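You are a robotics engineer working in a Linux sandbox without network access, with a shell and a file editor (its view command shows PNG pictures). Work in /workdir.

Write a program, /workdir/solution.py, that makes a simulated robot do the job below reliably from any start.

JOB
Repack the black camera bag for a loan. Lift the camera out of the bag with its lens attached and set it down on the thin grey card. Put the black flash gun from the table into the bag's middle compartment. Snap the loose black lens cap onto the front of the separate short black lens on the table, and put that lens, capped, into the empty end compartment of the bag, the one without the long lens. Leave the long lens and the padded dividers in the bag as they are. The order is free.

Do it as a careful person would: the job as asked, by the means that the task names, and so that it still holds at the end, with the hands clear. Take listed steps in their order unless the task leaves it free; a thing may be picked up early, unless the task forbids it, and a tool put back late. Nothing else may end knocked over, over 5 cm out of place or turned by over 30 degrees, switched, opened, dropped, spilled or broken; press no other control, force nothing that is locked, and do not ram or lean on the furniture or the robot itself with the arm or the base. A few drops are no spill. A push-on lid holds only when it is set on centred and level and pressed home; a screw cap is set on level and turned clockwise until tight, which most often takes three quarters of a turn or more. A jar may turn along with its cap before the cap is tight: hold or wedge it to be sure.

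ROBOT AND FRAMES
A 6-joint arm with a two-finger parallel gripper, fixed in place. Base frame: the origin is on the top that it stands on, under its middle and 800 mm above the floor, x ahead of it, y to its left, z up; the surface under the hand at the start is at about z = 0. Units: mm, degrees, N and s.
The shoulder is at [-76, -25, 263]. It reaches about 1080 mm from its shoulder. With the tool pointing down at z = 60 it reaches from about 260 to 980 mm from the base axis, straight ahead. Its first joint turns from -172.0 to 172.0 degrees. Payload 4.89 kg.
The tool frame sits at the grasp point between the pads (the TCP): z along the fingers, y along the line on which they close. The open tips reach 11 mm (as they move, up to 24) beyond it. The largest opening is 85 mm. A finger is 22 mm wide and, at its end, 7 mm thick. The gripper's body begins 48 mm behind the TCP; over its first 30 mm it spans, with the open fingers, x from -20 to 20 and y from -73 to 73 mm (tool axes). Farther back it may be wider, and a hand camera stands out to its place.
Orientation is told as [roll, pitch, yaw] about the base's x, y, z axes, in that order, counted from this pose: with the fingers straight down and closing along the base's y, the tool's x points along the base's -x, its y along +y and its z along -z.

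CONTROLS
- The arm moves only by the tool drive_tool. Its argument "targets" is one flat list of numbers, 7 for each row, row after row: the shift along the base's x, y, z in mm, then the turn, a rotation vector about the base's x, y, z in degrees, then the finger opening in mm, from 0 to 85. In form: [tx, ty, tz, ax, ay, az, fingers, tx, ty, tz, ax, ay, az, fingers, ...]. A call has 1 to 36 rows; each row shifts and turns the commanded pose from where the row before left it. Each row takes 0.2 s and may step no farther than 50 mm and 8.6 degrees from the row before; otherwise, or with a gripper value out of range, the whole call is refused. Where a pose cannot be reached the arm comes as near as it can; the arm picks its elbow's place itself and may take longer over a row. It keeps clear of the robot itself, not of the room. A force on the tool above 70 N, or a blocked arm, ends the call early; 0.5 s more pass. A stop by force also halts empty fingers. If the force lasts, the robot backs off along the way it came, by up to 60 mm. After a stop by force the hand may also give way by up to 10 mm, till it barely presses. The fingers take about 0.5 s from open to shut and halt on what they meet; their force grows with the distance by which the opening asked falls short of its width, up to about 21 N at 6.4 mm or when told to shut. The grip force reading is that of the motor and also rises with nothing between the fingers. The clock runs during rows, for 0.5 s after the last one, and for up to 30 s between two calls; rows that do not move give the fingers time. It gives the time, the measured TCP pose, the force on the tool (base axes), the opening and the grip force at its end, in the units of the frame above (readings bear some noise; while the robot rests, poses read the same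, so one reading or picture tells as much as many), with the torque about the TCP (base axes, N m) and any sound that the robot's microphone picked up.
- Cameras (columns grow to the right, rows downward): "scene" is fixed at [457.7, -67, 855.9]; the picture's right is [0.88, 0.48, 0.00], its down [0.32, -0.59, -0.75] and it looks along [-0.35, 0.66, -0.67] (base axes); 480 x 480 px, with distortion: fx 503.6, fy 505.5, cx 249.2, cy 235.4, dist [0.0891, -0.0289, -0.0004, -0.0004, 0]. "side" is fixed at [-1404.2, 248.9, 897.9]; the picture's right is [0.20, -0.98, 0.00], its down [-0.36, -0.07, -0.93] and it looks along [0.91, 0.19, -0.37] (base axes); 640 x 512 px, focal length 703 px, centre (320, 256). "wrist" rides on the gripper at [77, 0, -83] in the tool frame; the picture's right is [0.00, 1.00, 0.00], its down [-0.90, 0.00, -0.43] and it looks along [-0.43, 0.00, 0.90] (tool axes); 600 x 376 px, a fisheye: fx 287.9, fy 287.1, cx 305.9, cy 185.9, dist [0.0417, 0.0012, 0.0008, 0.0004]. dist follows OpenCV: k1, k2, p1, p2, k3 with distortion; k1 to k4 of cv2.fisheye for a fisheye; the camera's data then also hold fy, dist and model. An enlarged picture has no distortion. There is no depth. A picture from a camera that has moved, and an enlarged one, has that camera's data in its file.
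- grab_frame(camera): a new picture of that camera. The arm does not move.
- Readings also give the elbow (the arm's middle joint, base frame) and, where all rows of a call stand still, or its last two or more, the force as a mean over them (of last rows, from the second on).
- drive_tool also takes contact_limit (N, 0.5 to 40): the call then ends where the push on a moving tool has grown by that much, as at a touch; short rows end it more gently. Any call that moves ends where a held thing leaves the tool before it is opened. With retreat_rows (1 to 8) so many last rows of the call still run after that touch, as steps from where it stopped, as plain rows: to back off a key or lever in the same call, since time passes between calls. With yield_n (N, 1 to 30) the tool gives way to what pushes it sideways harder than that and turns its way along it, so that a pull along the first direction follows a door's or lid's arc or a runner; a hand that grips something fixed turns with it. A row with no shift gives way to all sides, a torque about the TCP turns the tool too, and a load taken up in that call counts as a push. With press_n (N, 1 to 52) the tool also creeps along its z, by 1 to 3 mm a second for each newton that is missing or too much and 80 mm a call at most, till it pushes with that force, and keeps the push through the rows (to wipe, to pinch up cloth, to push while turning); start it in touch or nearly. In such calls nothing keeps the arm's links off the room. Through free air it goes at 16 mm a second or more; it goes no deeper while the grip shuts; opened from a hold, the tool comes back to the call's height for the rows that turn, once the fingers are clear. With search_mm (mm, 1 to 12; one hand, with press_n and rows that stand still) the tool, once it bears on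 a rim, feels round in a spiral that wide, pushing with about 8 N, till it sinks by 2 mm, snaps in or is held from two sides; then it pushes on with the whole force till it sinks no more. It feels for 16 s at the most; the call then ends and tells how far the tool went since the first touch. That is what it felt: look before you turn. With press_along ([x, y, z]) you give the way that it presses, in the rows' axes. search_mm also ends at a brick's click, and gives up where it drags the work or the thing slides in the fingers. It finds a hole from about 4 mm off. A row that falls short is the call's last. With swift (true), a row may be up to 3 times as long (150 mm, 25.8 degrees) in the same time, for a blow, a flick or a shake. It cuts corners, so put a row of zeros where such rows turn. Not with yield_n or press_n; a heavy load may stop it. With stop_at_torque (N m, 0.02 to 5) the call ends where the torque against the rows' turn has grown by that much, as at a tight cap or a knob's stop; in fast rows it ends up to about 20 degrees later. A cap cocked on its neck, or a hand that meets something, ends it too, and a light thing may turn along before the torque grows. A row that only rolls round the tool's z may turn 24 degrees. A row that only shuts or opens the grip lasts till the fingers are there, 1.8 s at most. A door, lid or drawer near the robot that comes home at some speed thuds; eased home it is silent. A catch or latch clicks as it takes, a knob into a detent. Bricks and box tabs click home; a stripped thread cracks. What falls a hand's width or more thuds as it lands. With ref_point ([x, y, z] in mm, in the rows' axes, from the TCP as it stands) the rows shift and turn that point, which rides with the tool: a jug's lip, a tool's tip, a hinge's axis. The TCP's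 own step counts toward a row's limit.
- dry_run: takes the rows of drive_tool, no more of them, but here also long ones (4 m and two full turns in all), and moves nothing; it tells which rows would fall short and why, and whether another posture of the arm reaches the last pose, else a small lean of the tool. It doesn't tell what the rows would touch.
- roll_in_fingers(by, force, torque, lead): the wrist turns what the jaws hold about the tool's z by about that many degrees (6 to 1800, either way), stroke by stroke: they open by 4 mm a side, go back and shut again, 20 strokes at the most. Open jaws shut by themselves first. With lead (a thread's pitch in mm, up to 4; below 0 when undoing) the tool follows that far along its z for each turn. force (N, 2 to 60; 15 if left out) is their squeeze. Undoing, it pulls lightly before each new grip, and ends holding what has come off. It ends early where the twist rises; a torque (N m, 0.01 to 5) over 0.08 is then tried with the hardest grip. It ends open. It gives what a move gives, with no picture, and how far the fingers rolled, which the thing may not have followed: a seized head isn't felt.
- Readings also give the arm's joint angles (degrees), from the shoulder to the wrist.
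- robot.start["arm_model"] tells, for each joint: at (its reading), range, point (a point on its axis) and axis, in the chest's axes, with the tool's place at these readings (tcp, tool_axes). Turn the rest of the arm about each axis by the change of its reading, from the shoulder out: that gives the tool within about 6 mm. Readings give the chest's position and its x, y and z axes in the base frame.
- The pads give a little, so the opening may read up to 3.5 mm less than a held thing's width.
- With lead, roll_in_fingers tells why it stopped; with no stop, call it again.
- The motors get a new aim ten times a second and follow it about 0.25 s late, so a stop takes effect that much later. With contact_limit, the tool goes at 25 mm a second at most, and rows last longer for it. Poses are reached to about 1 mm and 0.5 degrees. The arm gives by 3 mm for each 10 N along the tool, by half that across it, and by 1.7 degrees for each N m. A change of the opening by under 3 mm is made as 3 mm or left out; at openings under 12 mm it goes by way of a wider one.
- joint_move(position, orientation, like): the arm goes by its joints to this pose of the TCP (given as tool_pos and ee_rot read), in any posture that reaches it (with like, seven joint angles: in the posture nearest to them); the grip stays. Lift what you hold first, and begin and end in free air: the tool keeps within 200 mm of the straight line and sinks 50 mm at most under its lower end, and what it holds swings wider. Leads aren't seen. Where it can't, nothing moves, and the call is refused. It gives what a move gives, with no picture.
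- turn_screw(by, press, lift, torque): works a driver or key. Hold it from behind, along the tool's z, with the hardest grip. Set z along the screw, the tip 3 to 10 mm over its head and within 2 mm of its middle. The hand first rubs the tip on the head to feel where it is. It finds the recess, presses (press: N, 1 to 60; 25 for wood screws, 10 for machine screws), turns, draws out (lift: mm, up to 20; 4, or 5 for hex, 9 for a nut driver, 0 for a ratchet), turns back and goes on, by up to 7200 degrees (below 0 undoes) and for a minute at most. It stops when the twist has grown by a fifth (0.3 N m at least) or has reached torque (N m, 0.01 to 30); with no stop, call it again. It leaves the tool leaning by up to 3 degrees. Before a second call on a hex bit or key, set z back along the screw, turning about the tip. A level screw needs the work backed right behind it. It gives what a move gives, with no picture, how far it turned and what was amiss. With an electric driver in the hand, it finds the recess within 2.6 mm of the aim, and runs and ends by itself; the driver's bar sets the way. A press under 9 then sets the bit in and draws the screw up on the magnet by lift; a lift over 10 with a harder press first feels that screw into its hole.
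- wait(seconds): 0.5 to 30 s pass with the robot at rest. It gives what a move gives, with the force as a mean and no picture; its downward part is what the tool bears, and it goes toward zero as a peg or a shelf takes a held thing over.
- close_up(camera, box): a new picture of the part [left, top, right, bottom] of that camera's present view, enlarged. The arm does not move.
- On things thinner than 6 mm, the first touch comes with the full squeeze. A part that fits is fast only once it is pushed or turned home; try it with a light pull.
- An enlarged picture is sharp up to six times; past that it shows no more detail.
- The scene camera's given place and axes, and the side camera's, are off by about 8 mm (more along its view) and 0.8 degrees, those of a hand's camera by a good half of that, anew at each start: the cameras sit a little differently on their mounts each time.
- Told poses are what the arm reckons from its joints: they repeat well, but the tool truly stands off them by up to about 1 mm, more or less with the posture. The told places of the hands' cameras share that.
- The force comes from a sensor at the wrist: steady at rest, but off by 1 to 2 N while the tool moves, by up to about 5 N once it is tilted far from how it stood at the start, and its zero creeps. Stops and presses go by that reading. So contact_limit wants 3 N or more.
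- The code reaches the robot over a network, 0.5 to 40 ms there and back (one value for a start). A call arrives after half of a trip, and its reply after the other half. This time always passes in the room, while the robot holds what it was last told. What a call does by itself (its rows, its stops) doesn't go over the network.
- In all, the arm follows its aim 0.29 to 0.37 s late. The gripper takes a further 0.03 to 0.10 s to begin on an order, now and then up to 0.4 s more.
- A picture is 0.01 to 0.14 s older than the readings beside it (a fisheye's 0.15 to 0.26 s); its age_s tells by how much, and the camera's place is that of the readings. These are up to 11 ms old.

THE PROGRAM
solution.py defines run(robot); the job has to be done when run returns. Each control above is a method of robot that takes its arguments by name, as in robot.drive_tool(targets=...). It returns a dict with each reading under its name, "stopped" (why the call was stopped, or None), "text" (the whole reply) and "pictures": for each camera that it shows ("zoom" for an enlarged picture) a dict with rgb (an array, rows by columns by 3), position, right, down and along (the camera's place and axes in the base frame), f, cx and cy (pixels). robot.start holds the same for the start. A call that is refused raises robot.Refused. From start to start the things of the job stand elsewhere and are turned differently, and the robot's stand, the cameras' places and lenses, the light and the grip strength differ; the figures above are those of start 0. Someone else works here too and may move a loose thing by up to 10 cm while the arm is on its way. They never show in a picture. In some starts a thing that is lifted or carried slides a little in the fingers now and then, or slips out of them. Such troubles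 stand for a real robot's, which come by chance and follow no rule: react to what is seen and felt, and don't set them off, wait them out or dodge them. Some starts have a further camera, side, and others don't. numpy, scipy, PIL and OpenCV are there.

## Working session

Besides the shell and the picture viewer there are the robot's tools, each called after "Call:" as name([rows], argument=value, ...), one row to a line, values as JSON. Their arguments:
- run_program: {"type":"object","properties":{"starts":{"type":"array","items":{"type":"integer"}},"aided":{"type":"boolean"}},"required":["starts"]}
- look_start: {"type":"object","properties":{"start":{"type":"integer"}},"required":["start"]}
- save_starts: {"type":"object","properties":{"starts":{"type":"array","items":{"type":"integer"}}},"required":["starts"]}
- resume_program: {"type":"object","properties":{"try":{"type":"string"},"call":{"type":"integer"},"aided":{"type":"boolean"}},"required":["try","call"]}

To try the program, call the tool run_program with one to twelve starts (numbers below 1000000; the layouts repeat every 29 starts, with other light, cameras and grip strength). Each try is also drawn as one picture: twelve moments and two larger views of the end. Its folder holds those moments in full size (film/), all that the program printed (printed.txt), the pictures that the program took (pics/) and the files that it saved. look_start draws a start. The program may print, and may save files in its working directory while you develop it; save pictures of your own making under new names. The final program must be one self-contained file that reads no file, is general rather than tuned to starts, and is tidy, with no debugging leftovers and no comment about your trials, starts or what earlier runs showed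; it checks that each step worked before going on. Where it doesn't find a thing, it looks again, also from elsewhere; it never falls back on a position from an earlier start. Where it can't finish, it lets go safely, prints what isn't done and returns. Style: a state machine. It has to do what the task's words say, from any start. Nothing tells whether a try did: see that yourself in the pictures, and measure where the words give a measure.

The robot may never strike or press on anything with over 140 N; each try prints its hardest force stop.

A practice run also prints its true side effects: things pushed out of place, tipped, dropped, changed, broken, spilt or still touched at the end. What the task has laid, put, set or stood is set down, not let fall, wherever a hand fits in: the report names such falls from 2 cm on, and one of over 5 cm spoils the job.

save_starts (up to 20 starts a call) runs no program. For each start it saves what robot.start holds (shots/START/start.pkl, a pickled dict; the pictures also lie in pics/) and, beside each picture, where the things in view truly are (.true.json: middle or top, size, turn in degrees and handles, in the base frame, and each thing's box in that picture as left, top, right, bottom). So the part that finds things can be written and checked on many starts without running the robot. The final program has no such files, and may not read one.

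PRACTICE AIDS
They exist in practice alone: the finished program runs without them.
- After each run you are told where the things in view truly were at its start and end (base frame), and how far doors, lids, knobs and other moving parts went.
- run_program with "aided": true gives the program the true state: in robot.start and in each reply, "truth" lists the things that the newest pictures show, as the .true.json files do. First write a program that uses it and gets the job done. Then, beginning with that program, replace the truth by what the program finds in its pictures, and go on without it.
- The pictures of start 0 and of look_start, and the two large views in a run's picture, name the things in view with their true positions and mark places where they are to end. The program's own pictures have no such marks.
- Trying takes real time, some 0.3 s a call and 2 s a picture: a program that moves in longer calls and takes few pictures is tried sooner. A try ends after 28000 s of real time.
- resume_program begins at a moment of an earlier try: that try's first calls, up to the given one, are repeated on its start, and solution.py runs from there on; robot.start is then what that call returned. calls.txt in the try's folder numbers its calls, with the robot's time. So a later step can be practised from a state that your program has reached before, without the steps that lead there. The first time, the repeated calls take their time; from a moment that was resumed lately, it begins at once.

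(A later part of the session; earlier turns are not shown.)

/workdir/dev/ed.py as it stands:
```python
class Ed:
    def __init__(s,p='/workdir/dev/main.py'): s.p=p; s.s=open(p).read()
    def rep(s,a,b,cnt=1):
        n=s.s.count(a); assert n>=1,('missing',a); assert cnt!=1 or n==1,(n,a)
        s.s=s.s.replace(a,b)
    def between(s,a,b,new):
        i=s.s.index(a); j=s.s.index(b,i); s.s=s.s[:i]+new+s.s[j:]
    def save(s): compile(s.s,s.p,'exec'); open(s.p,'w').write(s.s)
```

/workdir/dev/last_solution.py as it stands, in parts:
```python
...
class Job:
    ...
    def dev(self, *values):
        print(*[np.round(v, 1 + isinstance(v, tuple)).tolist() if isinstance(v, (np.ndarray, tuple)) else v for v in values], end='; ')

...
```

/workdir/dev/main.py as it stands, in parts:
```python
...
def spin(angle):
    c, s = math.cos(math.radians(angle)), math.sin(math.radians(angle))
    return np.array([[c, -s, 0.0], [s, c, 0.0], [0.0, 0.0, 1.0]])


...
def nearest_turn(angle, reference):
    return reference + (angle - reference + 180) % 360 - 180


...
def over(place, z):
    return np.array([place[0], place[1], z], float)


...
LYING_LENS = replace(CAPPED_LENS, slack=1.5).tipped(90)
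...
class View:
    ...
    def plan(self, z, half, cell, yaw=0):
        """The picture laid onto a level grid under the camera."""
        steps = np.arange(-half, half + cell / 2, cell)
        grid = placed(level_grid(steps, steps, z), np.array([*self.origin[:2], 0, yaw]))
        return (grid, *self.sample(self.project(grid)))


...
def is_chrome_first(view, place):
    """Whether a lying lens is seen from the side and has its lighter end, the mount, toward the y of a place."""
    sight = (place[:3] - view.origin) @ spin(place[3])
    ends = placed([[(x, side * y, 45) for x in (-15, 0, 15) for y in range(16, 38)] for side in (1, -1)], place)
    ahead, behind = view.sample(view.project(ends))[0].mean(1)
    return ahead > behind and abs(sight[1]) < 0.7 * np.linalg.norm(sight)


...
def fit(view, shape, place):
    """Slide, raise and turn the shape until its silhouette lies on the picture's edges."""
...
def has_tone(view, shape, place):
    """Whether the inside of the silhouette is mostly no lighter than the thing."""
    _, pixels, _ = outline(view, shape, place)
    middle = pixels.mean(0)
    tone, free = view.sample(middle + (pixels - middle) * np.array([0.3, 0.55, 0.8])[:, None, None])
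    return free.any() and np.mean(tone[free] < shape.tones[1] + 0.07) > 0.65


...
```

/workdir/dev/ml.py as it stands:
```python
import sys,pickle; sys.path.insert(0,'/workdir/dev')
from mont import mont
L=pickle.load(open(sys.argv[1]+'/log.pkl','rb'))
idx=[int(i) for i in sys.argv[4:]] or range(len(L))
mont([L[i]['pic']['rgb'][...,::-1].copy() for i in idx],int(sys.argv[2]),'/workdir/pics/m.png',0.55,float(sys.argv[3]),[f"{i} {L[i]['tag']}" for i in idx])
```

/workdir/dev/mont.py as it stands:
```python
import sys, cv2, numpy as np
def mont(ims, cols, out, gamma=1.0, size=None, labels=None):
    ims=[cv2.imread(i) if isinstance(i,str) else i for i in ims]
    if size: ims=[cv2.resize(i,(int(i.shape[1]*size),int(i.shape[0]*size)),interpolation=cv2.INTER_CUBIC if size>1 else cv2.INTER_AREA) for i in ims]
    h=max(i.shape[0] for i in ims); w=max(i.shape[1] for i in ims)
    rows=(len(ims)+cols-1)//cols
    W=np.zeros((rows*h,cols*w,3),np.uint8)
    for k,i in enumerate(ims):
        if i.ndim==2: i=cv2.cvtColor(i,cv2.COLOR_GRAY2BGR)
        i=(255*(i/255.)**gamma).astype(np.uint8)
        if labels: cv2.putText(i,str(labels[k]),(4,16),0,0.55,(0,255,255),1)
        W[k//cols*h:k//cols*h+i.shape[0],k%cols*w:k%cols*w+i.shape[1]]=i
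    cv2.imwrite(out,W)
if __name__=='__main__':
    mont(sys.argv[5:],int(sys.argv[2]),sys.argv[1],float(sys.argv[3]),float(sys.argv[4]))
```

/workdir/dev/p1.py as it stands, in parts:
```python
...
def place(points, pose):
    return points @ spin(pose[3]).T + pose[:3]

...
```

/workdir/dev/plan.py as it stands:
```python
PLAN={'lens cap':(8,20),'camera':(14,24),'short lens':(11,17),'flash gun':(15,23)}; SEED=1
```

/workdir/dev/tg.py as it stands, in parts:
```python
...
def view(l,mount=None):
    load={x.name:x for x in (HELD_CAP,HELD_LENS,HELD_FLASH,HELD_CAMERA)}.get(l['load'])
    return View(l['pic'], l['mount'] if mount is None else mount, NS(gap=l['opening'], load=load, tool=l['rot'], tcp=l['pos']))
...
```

View /workdir/pics/m.png

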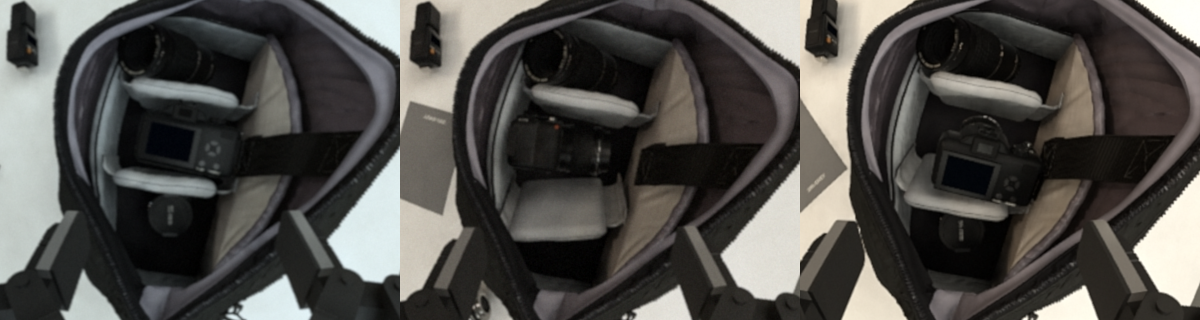

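```bash
cd /workdir && PYTHONPATH=$PYTHONPATH:dev python3 - <<'EOF'
import pickle, numpy as np
from main import *
from tg import view
L=pickle.load(open('/workdir/runs/041_start2001/log.pkl','rb'))
idx=[i for i,l in enumerate(L) if 'stand_lens' in l['tag']][:4]
for i in range(idx[0]-1,idx[-1]+1):
    l=L[i]; t=l['truth']['fixed telephoto lens']; c=l['truth']['fifty-five millimetre lens cap']['centre']
    p=l['places'].get('short lens'); s=''
    if p is not None:
        v=view(l); f=fit(v,LYING_LENS,p); s=(f.place.round().tolist(),round(f.visible,2),round(f.support,2),has_tone(v,f.shape,f.place),is_chrome_first(v,f.place))
    print(i,l['tag'],l['pos'].round(),None if p is None else p.round().tolist(),l['shapes']['short lens'],t['centre'],round(np.degrees(np.arctan2(c[1]-t['centre'][1],c[0]-t['centre'][0]))-90),s)
import os; os.system(f'python3 dev/ml.py runs/041_start2001 2 0.9 {idx[0]} {idx[1]}')
EOF
```

```text
17 68 find_lens [226. 641. 505.] None (0, 0) [203.0, 487.0, 33.0] -150 
18 70 stand_lens [198. 484. 190.] [198.0, 484.0, 0.0, 128.0] (90, 0) [203.0, 487.0, 33.0] -233 ([199.0, 484.0, 1.0, 128.0], np.float64(1.0), np.float64(0.95), np.True_, np.False_)
19 73 stand_lens [195. 480. 111.] [199.0, 484.0, 0.0, 128.0] (90, 0) [203.0, 487.0, 33.0] -233 ([199.0, 484.0, 0.0, 128.0], np.float64(0.79), 0.0, np.True_, np.True_)
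20 77 find_lens [330. 746. 362.] None (90, 0) [203.0, 487.0, 33.0] -233 
21 79 find_lens [214. 434. 349.] None (90, 0) [203.0, 487.0, 33.0] -233 
22 81 stand_lens [199. 483. 190.] [199.0, 484.0, 0.0, 128.0] (90, 0) [203.0, 487.0, 33.0] -233 ([199.0, 484.0, 1.0, 128.0], np.float64(1.0), np.float64(0.91), np.True_, np.False_)
23 84 stand_lens [194. 480. 110.] [199.0, 484.0, 0.0, 128.0] (90, 0) [203.0, 487.0, 33.0] -233 ([199.0, 484.0, 1.0, 128.0], np.float64(0.79), 0.0, np.True_, np.True_)
```

View /workdir/pics/m.png

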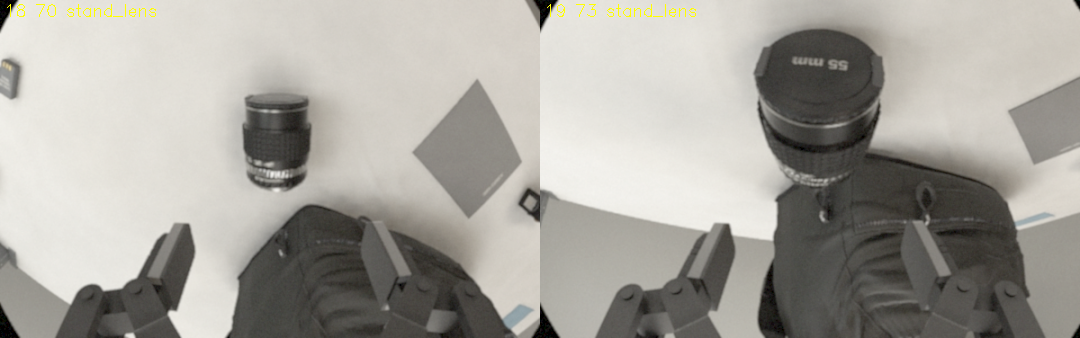

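```bash
cd /workdir && cat > /tmp/e.py <<'EOF'
import sys; sys.path.insert(0,'/workdir/dev')
from ed import Ed
e=Ed()
e.rep("sight = (place[:3] - view.origin) @ spin(place[3])","sight = (over(place, 45) - view.origin) @ spin(place[3])")
e.rep("abs(sight[1]) < 0.7 * np.linalg.norm(sight)","abs(sight[1]) < 0.6 * np.linalg.norm(sight)")
e.rep("and abs(nearest_turn(2 * (place[3] - guess[3]), 0)) < 20):","and abs(nearest_turn(place[3] - guess[3], 0)) < 10):")
e.save()
EOF
python3 /tmp/e.py; echo "PLAN={'lens cap':(3,16),'camera':(5,14),'short lens':(8,14),'flash gun':(4,16)}; SEED=2" > dev/plan.py && cat > dev/drop.sh <<'EOF'
cat dev/main.py dev/tail.py dev/dropper.py dev/plan.py | grep -v '^        self\.dev(\|^            self\.dev(' > solution.py
EOF
bash dev/drop.sh
```

```text
(no output)
```

Call:
run_program(starts=[2004,2005,2006,2007,2008], aided=true)

```text
start 2004: the program ran to its end; ended at 360 s after 185 calls; force stops 0; side effects: none; picture: runs/042_start2004/film.png
truly, at the start (base frame, mm): reflex camera middle [793.0, 416.0, 74.0], turned 176.0 degrees; grey card middle [509.0, 540.0, 1.0], turned 81.0 degrees; flash gun middle [685.0, 682.0, 30.0], turned -101.0 degrees; fixed telephoto lens middle [491.0, 129.0, 42.0], turned -78.0 degrees; right bag compartment top [739.0, 275.0, 12.0], turned -135.0 degrees
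truly, at the end (base frame, mm): reflex camera middle [491.0, 543.0, 64.0], turned 179.0 degrees; grey card middle [509.0, 540.0, 1.0], turned 81.0 degrees; flash gun middle [847.0, 362.0, 41.0], turned 66.0 degrees; fixed telephoto lens middle [754.0, 295.0, 53.0], turned -90.0 degrees; right bag compartment top [739.0, 275.0, 11.0], turned -135.0 degrees; tablet strap middle [908.0, 312.0, 196.0], its own corners [[894.0, 343.0, 127.0], [864.0, 309.0, 127.0], [919.0, 284.0, 259.0], [956.0, 306.0, 268.0]], 57% lying open; zip pull middle [696.0, 214.0, 230.0], turned -129.0 degrees; zip pull middle [783.0, 194.0, 205.0], turned -115.0 degrees; camera bag middle [851.0, 378.0, 138.0]; fifty-five millimetre lens cap middle [754.0, 295.0, 98.0], turned -143.0 degrees; right padded divider middle [801.0, 343.0, 77.0], turned -135.0 degrees; zip pull middle [996.0, 501.0, 233.0], turned 36.0 degrees; flash battery door middle [856.0, 353.0, 72.0], turned to -0.0 degrees (shut 0.0, open 120.0); right divider tab middle [736.0, 399.0, 75.0], turned to -0.0 degrees (shut -70.0, open 70.0); right divider front hook tape middle [729.0, 410.0, 75.0], turned to 0.0 degrees (shut -25.0, open 25.0); focus ring middle [754.0, 295.0, 62.0], turned to 1.1 degrees (shut 0.0, open 150.0)
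truly, parts that move: card door turns from 0 (shut) to 120 (open) degrees: -0 at the start, -0 to -0 on the way, -0 at the end; battery door turns from 0 (shut) to 110 (open) degrees: 0 at the start, 0 to 0 on the way, 0 at the end; right divider tab turns from -70 (shut) to 70 (open) degrees: 0 at the start, -1.8 to 0.3 on the way, -0 at the end; mode dial turns from 0 (shut) to 180 (open) degrees: 0 at the start, 0 to 0 on the way, 0 at the end; zoom ring turns from 0 (shut) to 70 (open) degrees: 0 at the start, 0 to 0.2 on the way, 0.2 at the end; focus ring turns from 0 (shut) to 150 (open) degrees: 0 at the start, 0 to 1.8 on the way, 1.1 at the end; fixed telephoto aperture ring turns from 0 (shut) to 45 (open) degrees: 0 at the start, 0 to 0 on the way, 0 at the end; battery door latch slides from 0 (shut) to 4 (open) mm: 0 at the start, 0 to 0 on the way, 0 at the end
DROP lens cap [366.0, 268.0, 50.0] Setback in PICK_CAP: the lens cap slipped out of the fingers
DROP short lens [674.0, 247.0, 336.0] Setback in STOW_LENS: the short lens slipped out of the fingers
DROP camera [795.0, 415.0, 227.0] Setback in LIFT_CAMERA: the camera slipped out of the fingers
DROP flash gun [681.0, 672.0, 163.0] Setback in STOW_FLASH: the flash gun slipped out of the fingers
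The bag is repacked.
heard  snap

start 2005: the program ran to its end; ended at 325 s after 188 calls; force stops 0; side effects: none; picture: runs/042_start2005/film.png
truly, at the start (base frame, mm): reflex camera middle [267.0, 805.0, 74.0], turned -139.0 degrees; grey card middle [23.0, 704.0, 1.0], turned 112.0 degrees; flash gun middle [2.0, 917.0, 30.0], turned -56.0 degrees; fixed telephoto lens middle [191.0, 417.0, 42.0], turned -74.0 degrees
truly, at the end (base frame, mm): reflex camera middle [5.0, 696.0, 64.0], turned -151.0 degrees; grey card middle [23.0, 704.0, 1.0], turned 112.0 degrees; flash gun middle [149.0, 851.0, 30.0], turned -59.0 degrees; middle bag compartment top [310.0, 811.0, 11.0], turned -90.0 degrees; fixed telephoto lens middle [327.0, 692.0, 52.0], turned -141.0 degrees; tablet strap middle [422.0, 813.0, 195.0], its own corners [[389.0, 824.0, 127.0], [393.0, 779.0, 127.0], [450.0, 801.0, 258.0], [461.0, 842.0, 268.0]], 57% lying open; zip pull middle [341.0, 594.0, 230.0], turned -84.0 degrees; zip pull middle [416.0, 641.0, 204.0], turned -70.0 degrees; camera bag middle [335.0, 819.0, 137.0]; fifty-five millimetre lens cap middle [327.0, 692.0, 97.0], turned -150.0 degrees; right padded divider middle [324.0, 758.0, 77.0], turned -90.0 degrees; zip pull middle [350.0, 1008.0, 233.0], turned 81.0 degrees; right divider tab middle [238.0, 752.0, 75.0], turned to -0.0 degrees (shut -70.0, open 70.0); focus ring middle [327.0, 692.0, 61.0], turned to 1.3 degrees (shut 0.0, open 150.0); right divider front hook tape middle [226.0, 755.0, 75.0], turned to 0.0 degrees (shut -25.0, open 25.0); left padded divider middle [320.0, 871.0, 77.0], turned -90.0 degrees
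truly, parts that move: battery door turns from 0 (shut) to 110 (open) degrees: 0 at the start, 0 to 0 on the way, 0 at the end; card door turns from 0 (shut) to 120 (open) degrees: -0 at the start, -0 to -0 on the way, -0 at the end; camera power switch turns from 0 (shut) to 35 (open) degrees: 0 at the start, 0 to 0 on the way, 0 at the end; mode dial turns from 0 (shut) to 180 (open) degrees: 0 at the start, 0 to 0 on the way, 0 at the end; right divider tab turns from -70 (shut) to 70 (open) degrees: 0 at the start, -1.4 to 0 on the way, -0 at the end; focus ring turns from 0 (shut) to 150 (open) degrees: 0 at the start, 0 to 1.3 on the way, 1.3 at the end; fixed telephoto aperture ring turns from 0 (shut) to 45 (open) degrees: 0 at the start, 0 to 0 on the way, 0 at the end; flash lock wheel turns from 0 (shut) to 120 (open) degrees: 0 at the start, 0 to 0 on the way, 0 at the end
DROP lens cap [112.0, 435.0, 147.0] Setback in SEAT_CAP: the lens cap slipped out of the fingers
DROP short lens [272.0, 595.0, 321.0] Setback in STOW_LENS: the short lens slipped out of the fingers
DROP camera [271.0, 807.0, 266.0] Setback in LIFT_CAMERA: the camera slipped out of the fingers
DROP flash gun [157.0, 846.0, 340.0] Setback in STOW_FLASH: the flash gun slipped out of the fingers
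Setback in TURN_FLASH: the hand has no room to work at the flash gun
Setback in TURN_FLASH: the hand has no room to work at the flash gun
Setback in TURN_FLASH: the hand has no room to work at the flash gun
Setback in TURN_FLASH: the hand has no room to work at the flash gun
Setback in TURN_FLASH: the hand has no room to work at the flash gun
Setback in TURN_FLASH: the hand has no room to work at the flash gun
Setback in TURN_FLASH: the hand has no room to work at the flash gun
Setback in TURN_FLASH: the hand has no room to work at the flash gun
Setback in TURN_FLASH: the hand has no room to work at the flash gun
Setback in TURN_FLASH: the hand has no room to work at the flash gun
Not done: putting the flash gun into the middle compartment
heard  snap

start 2006: the program ran to its end; ended at 409 s after 215 calls; force stops 0; side effects: flash was dropped, not set down; picture: runs/042_start2006/film.png
truly, at the start (base frame, mm): reflex camera middle [793.0, 416.0, 74.0], turned 176.0 degrees; grey card middle [524.0, 541.0, 1.0], turned 34.0 degrees; flash gun middle [685.0, 682.0, 30.0], turned -101.0 degrees; fixed telephoto lens middle [457.0, 182.0, 42.0], turned -30.0 degrees; zip pull middle [696.0, 214.0, 231.0], turned -129.0 degrees
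truly, at the end (base frame, mm): reflex camera middle [511.0, 553.0, 64.0], turned 145.0 degrees; grey card middle [524.0, 541.0, 1.0], turned 34.0 degrees; flash gun middle [725.0, 546.0, 30.0], turned -91.0 degrees; middle bag compartment top [828.0, 390.0, 11.0], turned -135.0 degrees; fixed telephoto lens middle [754.0, 295.0, 53.0], turned -126.0 degrees; tablet strap middle [908.0, 312.0, 196.0], its own corners [[894.0, 343.0, 127.0], [864.0, 309.0, 127.0], [919.0, 284.0, 259.0], [956.0, 305.0, 268.0]], 57% lying open; zip pull middle [696.0, 214.0, 230.0], turned -129.0 degrees; zip pull middle [783.0, 194.0, 205.0], turned -115.0 degrees; camera bag middle [851.0, 377.0, 138.0]; fifty-five millimetre lens cap middle [754.0, 295.0, 98.0], turned 130.0 degrees; right padded divider middle [801.0, 343.0, 77.0], turned -135.0 degrees; zip pull middle [996.0, 501.0, 233.0], turned 36.0 degrees; right divider tab middle [736.0, 399.0, 75.0], turned to -0.0 degrees (shut -70.0, open 70.0); focus ring middle [754.0, 295.0, 62.0], turned to 0.0 degrees (shut 0.0, open 150.0); right divider front hook tape middle [729.0, 409.0, 75.0], turned to 0.0 degrees (shut -25.0, open 25.0); left padded divider middle [877.0, 425.0, 77.0], turned -135.0 degrees
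truly, parts that move: card door turns from 0 (shut) to 120 (open) degrees: -0 at the start, -0 to -0 on the way, -0 at the end; battery door turns from 0 (shut) to 110 (open) degrees: 0 at the start, 0 to 0 on the way, 0 at the end; right divider tab turns from -70 (shut) to 70 (open) degrees: 0 at the start, -1.2 to 0 on the way, -0 at the end; zoom ring turns from 0 (shut) to 70 (open) degrees: 0 at the start, 0 to 0.4 on the way, 0.4 at the end; mode dial turns from 0 (shut) to 180 (open) degrees: 0 at the start, 0 to 0 on the way, 0 at the end; focus ring turns from 0 (shut) to 150 (open) degrees: 0 at the start, 0 to 0.2 on the way, 0 at the end; fixed telephoto aperture ring turns from 0 (shut) to 45 (open) degrees: 0 at the start, 0 to 0 on the way, 0 at the end; flash lock wheel turns from 0 (shut) to 120 (open) degrees: 0 at the start, 0 to 0 on the way, 0 at the end
DROP lens cap [367.0, 268.0, 50.0] Setback in PICK_CAP: the lens cap slipped out of the fingers
DROP short lens [598.0, 239.0, 290.0] Setback in STOW_LENS: the short lens slipped out of the fingers
DROP camera [796.0, 414.0, 265.0] Setback in LIFT_CAMERA: the camera slipped out of the fingers
DROP flash gun [756.0, 496.0, 340.0] Setback in STOW_FLASH: the flash gun slipped out of the fingers
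Setback in TURN_FLASH: the hand has no room to work at the flash gun
Setback in TURN_FLASH: the hand has no room to work at the flash gun
Setback in TURN_FLASH: the hand has no room to work at the flash gun
Setback in TURN_FLASH: the hand has no room to work at the flash gun
Setback in TURN_FLASH: the hand has no room to work at the flash gun
Setback in TURN_FLASH: the hand has no room to work at the flash gun
Setback in TURN_FLASH: the hand has no room to work at the flash gun
Setback in TURN_FLASH: the hand has no room to work at the flash gun
Setback in TURN_FLASH: the hand has no room to work at the flash gun
Setback in TURN_FLASH: the hand has no room to work at the flash gun
Not done: putting the flash gun into the middle compartment
heard  snap

start 2007: the program ran to its end; ended at 380 s after 206 calls; force stops 0; side effects: none; picture: runs/042_start2007/film.png
truly, at the start (base frame, mm): reflex camera middle [267.0, 805.0, 74.0], turned -139.0 degrees; grey card middle [49.0, 536.0, 1.0], turned -57.0 degrees; flash gun middle [2.0, 917.0, 30.0], turned -56.0 degrees; fixed telephoto lens middle [218.0, 387.0, 42.0], turned 3.0 degrees; zip pull middle [341.0, 594.0, 231.0], turned -84.0 degrees; focus ring middle [218.0, 387.0, 51.0], turned to 0.0 degrees (shut 0.0, open 150.0); fifty-five millimetre lens cap middle [70.0, 400.0, 2.0], turned -90.0 degrees; zip pull middle [212.0, 620.0, 60.0], turned -169.0 degrees; fixed telephoto aperture ring middle [218.0, 387.0, 13.0], turned to 0.0 degrees (shut 0.0, open 45.0); zip pull middle [416.0, 641.0, 205.0], turned -70.0 degrees; zip pull middle [290.0, 560.0, 49.0], turned -91.0 degrees
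truly, at the end (base frame, mm): reflex camera middle [33.0, 528.0, 63.0], turned -143.0 degrees; grey card middle [49.0, 536.0, 1.0], turned -57.0 degrees; flash gun middle [349.0, 804.0, 41.0], turned 109.0 degrees; fixed telephoto lens middle [325.0, 691.0, 53.0], turned 166.0 degrees; tablet strap middle [422.0, 813.0, 196.0], its own corners [[389.0, 824.0, 127.0], [393.0, 779.0, 127.0], [450.0, 801.0, 259.0], [460.0, 842.0, 268.0]], 57% lying open; zip pull middle [341.0, 594.0, 230.0], turned -84.0 degrees; zip pull middle [416.0, 641.0, 205.0], turned -70.0 degrees; camera bag middle [335.0, 819.0, 138.0]; fifty-five millimetre lens cap middle [326.0, 691.0, 97.0], turned -7.0 degrees; right padded divider middle [324.0, 758.0, 77.0], turned -90.0 degrees; zip pull middle [350.0, 1008.0, 233.0], turned 81.0 degrees; flash battery door middle [362.0, 805.0, 72.0], turned to -0.0 degrees (shut 0.0, open 120.0); right divider tab middle [238.0, 752.0, 75.0], turned to 0.0 degrees (shut -70.0, open 70.0); focus ring middle [325.0, 691.0, 62.0], turned to 0.0 degrees (shut 0.0, open 150.0); right divider front hook tape middle [226.0, 755.0, 75.0], turned to -0.0 degrees (shut -25.0, open 25.0); left padded divider middle [320.0, 871.0, 77.0], turned -90.0 degrees
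truly, parts that move: focus ring turns from 0 (shut) to 150 (open) degrees: 0 at the start, 0 to 0.6 on the way, 0 at the end; fixed telephoto aperture ring turns from 0 (shut) to 45 (open) degrees: 0 at the start, 0 to 0 on the way, 0 at the end; card door turns from 0 (shut) to 120 (open) degrees: -0 at the start, -0 to -0 on the way, -0 at the end; camera power switch turns from 0 (shut) to 35 (open) degrees: 0 at the start, 0 to 0 on the way, 0 at the end; shutter button slides from 0 (shut) to 2 (open) mm: -0 at the start, -0 to -0 on the way, -0 at the end; right divider front hook tape turns from -25 (shut) to 25 (open) degrees: -0 at the start, -0 to 0.7 on the way, -0 at the end; right divider tab turns from -70 (shut) to 70 (open) degrees: 0 at the start, -0.8 to 0 on the way, 0 at the end; mode dial turns from 0 (shut) to 180 (open) degrees: 0 at the start, 0 to 0 on the way, 0 at the end
DROP lens cap [218.0, 386.0, 112.0] Setback in SEAT_CAP: the lens cap slipped out of the fingers
DROP short lens [263.0, 524.0, 284.0] Setback in STOW_LENS: the short lens slipped out of the fingers
DROP camera [270.0, 806.0, 207.0] Setback in LIFT_CAMERA: the camera slipped out of the fingers
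DROP flash gun [6.0, 906.0, 258.0] Setback in STOW_FLASH: the flash gun slipped out of the fingers
Setback in STOW_FLASH: the flash gun slipped out of the fingers
The bag is repacked.
heard  snap pop snap

start 2008: the program ran to its end; ended at 388 s after 198 calls; force stops 0; side effects: none; picture: runs/042_start2008/film.png
truly, at the start (base frame, mm): reflex camera middle [758.0, 380.0, 74.0], turned 176.0 degrees; grey card middle [356.0, 414.0, 1.0], turned 161.0 degrees; flash gun middle [649.0, 647.0, 30.0], turned -101.0 degrees; fixed telephoto lens middle [445.0, 86.0, 42.0], turned 24.0 degrees; zip pull middle [661.0, 179.0, 231.0], turned -129.0 degrees; zip pull middle [747.0, 159.0, 205.0], turned -115.0 degrees; focus ring middle [445.0, 86.0, 51.0], turned to 0.0 degrees (shut 0.0, open 150.0); zip pull middle [601.0, 191.0, 49.0], turned -136.0 degrees
truly, at the end (base frame, mm): reflex camera middle [349.0, 398.0, 64.0], turned -101.0 degrees; grey card middle [356.0, 414.0, 1.0], turned 161.0 degrees; flash gun middle [815.0, 325.0, 41.0], turned 60.0 degrees; fixed telephoto lens middle [719.0, 259.0, 53.0], turned 52.0 degrees; tablet strap middle [873.0, 276.0, 196.0], its own corners [[858.0, 308.0, 127.0], [829.0, 273.0, 127.0], [884.0, 249.0, 259.0], [921.0, 270.0, 268.0]], 57% lying open; zip pull middle [661.0, 179.0, 230.0], turned -129.0 degrees; zip pull middle [747.0, 159.0, 205.0], turned -115.0 degrees; camera bag middle [816.0, 342.0, 138.0]; fifty-five millimetre lens cap middle [719.0, 259.0, 98.0], turned -108.0 degrees; right padded divider middle [765.0, 307.0, 77.0], turned -135.0 degrees; zip pull middle [960.0, 465.0, 233.0], turned 36.0 degrees; flash battery door middle [825.0, 317.0, 72.0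], turned to -0.0 degrees (shut 0.0, open 120.0); right divider tab middle [700.0, 364.0, 75.0], turned to -0.0 degrees (shut -70.0, open 70.0); focus ring middle [719.0, 259.0, 62.0], turned to 1.1 degrees (shut 0.0, open 150.0); right divider front hook tape middle [694.0, 374.0, 75.0], turned to -0.0 degrees (shut -25.0, open 25.0); left padded divider middle [842.0, 390.0, 77.0], turned -135.0 degrees
truly, parts that move: focus ring turns from 0 (shut) to 150 (open) degrees: 0 at the start, 0 to 1.1 on the way, 1.1 at the end; card door turns from 0 (shut) to 120 (open) degrees: -0 at the start, -0 to -0 on the way, -0 at the end; camera power switch turns from 0 (shut) to 35 (open) degrees: 0 at the start, 0 to 0 on the way, 0 at the end; shutter button slides from 0 (shut) to 2 (open) mm: -0 at the start, -0 to -0 on the way, -0 at the end; battery door turns from 0 (shut) to 110 (open) degrees: 0 at the start, 0 to 0 on the way, 0 at the end; mode dial turns from 0 (shut) to 180 (open) degrees: 0 at the start, 0 to 0 on the way, 0 at the end; fixed telephoto aperture ring turns from 0 (shut) to 45 (open) degrees: 0 at the start, 0 to 0 on the way, 0 at the end; right divider tab turns from -70 (shut) to 70 (open) degrees: 0 at the start, -1.2 to 0 on the way, -0 at the end
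DROP lens cap [446.0, 152.0, 151.0] Setback in SEAT_CAP: the lens cap slipped out of the fingers
DROP short lens [647.0, 216.0, 337.0] Setback in STOW_LENS: the short lens slipped out of the fingers
Setback in STAND_LENS: the short lens slipped out of the fingers
DROP camera [762.0, 380.0, 207.0] Setback in LIFT_CAMERA: the camera slipped out of the fingers
DROP flash gun [672.0, 574.0, 306.0] Setback in STOW_FLASH: the flash gun slipped out of the fingers
The bag is repacked.
heard  snap thud thud
```

```bash
cd /workdir && wc -l dev/main.py && ls dev runs | head -150 && cat dev/build.sh
```

```text
1503 dev/main.py
dev:
bagplan.npy
build.sh
camviews.pkl
cloud.npy
cloud2.npy
cloud3.npy
d1.py
d2.py
drop.sh
dropper.py
e1.py
e2.py
e3.py
e4.py
e5.py
e6.py
e7.py
e8.py
ed.py
geo.py
last_solution.py
lib.py
lib2.py
main.py
main_v1.py
main_v2.py
main_v3.py
mkres.py
ml.py
mont.py
mounts.pkl
p1.py
p2.py
plan.py
plan.txt
replay.py
resume_tail.py
s_cam.py
s_data.py
s_deep.py
s_flip.py
s_lens.py
s_pull.py
s_ring.py
t1.py
t2.py
t3.py
t4.py
t5.py
t6.py
t7.py
t8.py
t9.py
tail.py
tb.py
tc.py
tcam.py
tcam2.py
tcard.py
tcc.py
tcm.py
tcm2.py
tdrop.py
tf.py
tfl.py
tg.py
th.py
tl.py
tlens.py
to.py
tov.py
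tp.py
tpc.py
tprof.py
tr.py
trest.py
ts.py
tv.sh
tx.py
tz.py
views.pkl

runs:
003_start0
004_start0
005_start0
006_start0
007_start0
008_start0
009_start0
010_start0
011_start0
011_start10
011_start13
012_start0
013_start0
014_start0
015_start1
015_start10
015_start13
015_start14
015_start2
015_start7
016_start1
017_start1
018_start11
018_start12
018_start3
018_start4
018_start5
018_start6
018_start8
018_start9
019_start3
020_start12
021_start12
022_start12
022_start15
022_start16
022_start17
022_start18
022_start19
022_start20
022_start3
023_start18
024_start18
025_start11
025_start12
025_start15
025_start17
025_start19
025_start3
026_start21
026_start22
026_start23
026_start24
026_start25
026_start26
026_start27
026_start28
027_start0
027_start19
028_start11
028_start15
028_start17
028_start19
029_start22
029_start24
029_start26
#!/bin/bash
# build.sh final|dev
cd /workdir
if [ "$1" = final ]; then grep -v 'self\.dev(' dev/main.py > solution.py; else cat dev/main.py dev/tail.py > solution.py; fi
python3 -c "compile(open('solution.py').read(),'s','exec')" && wc -l solution.py
```

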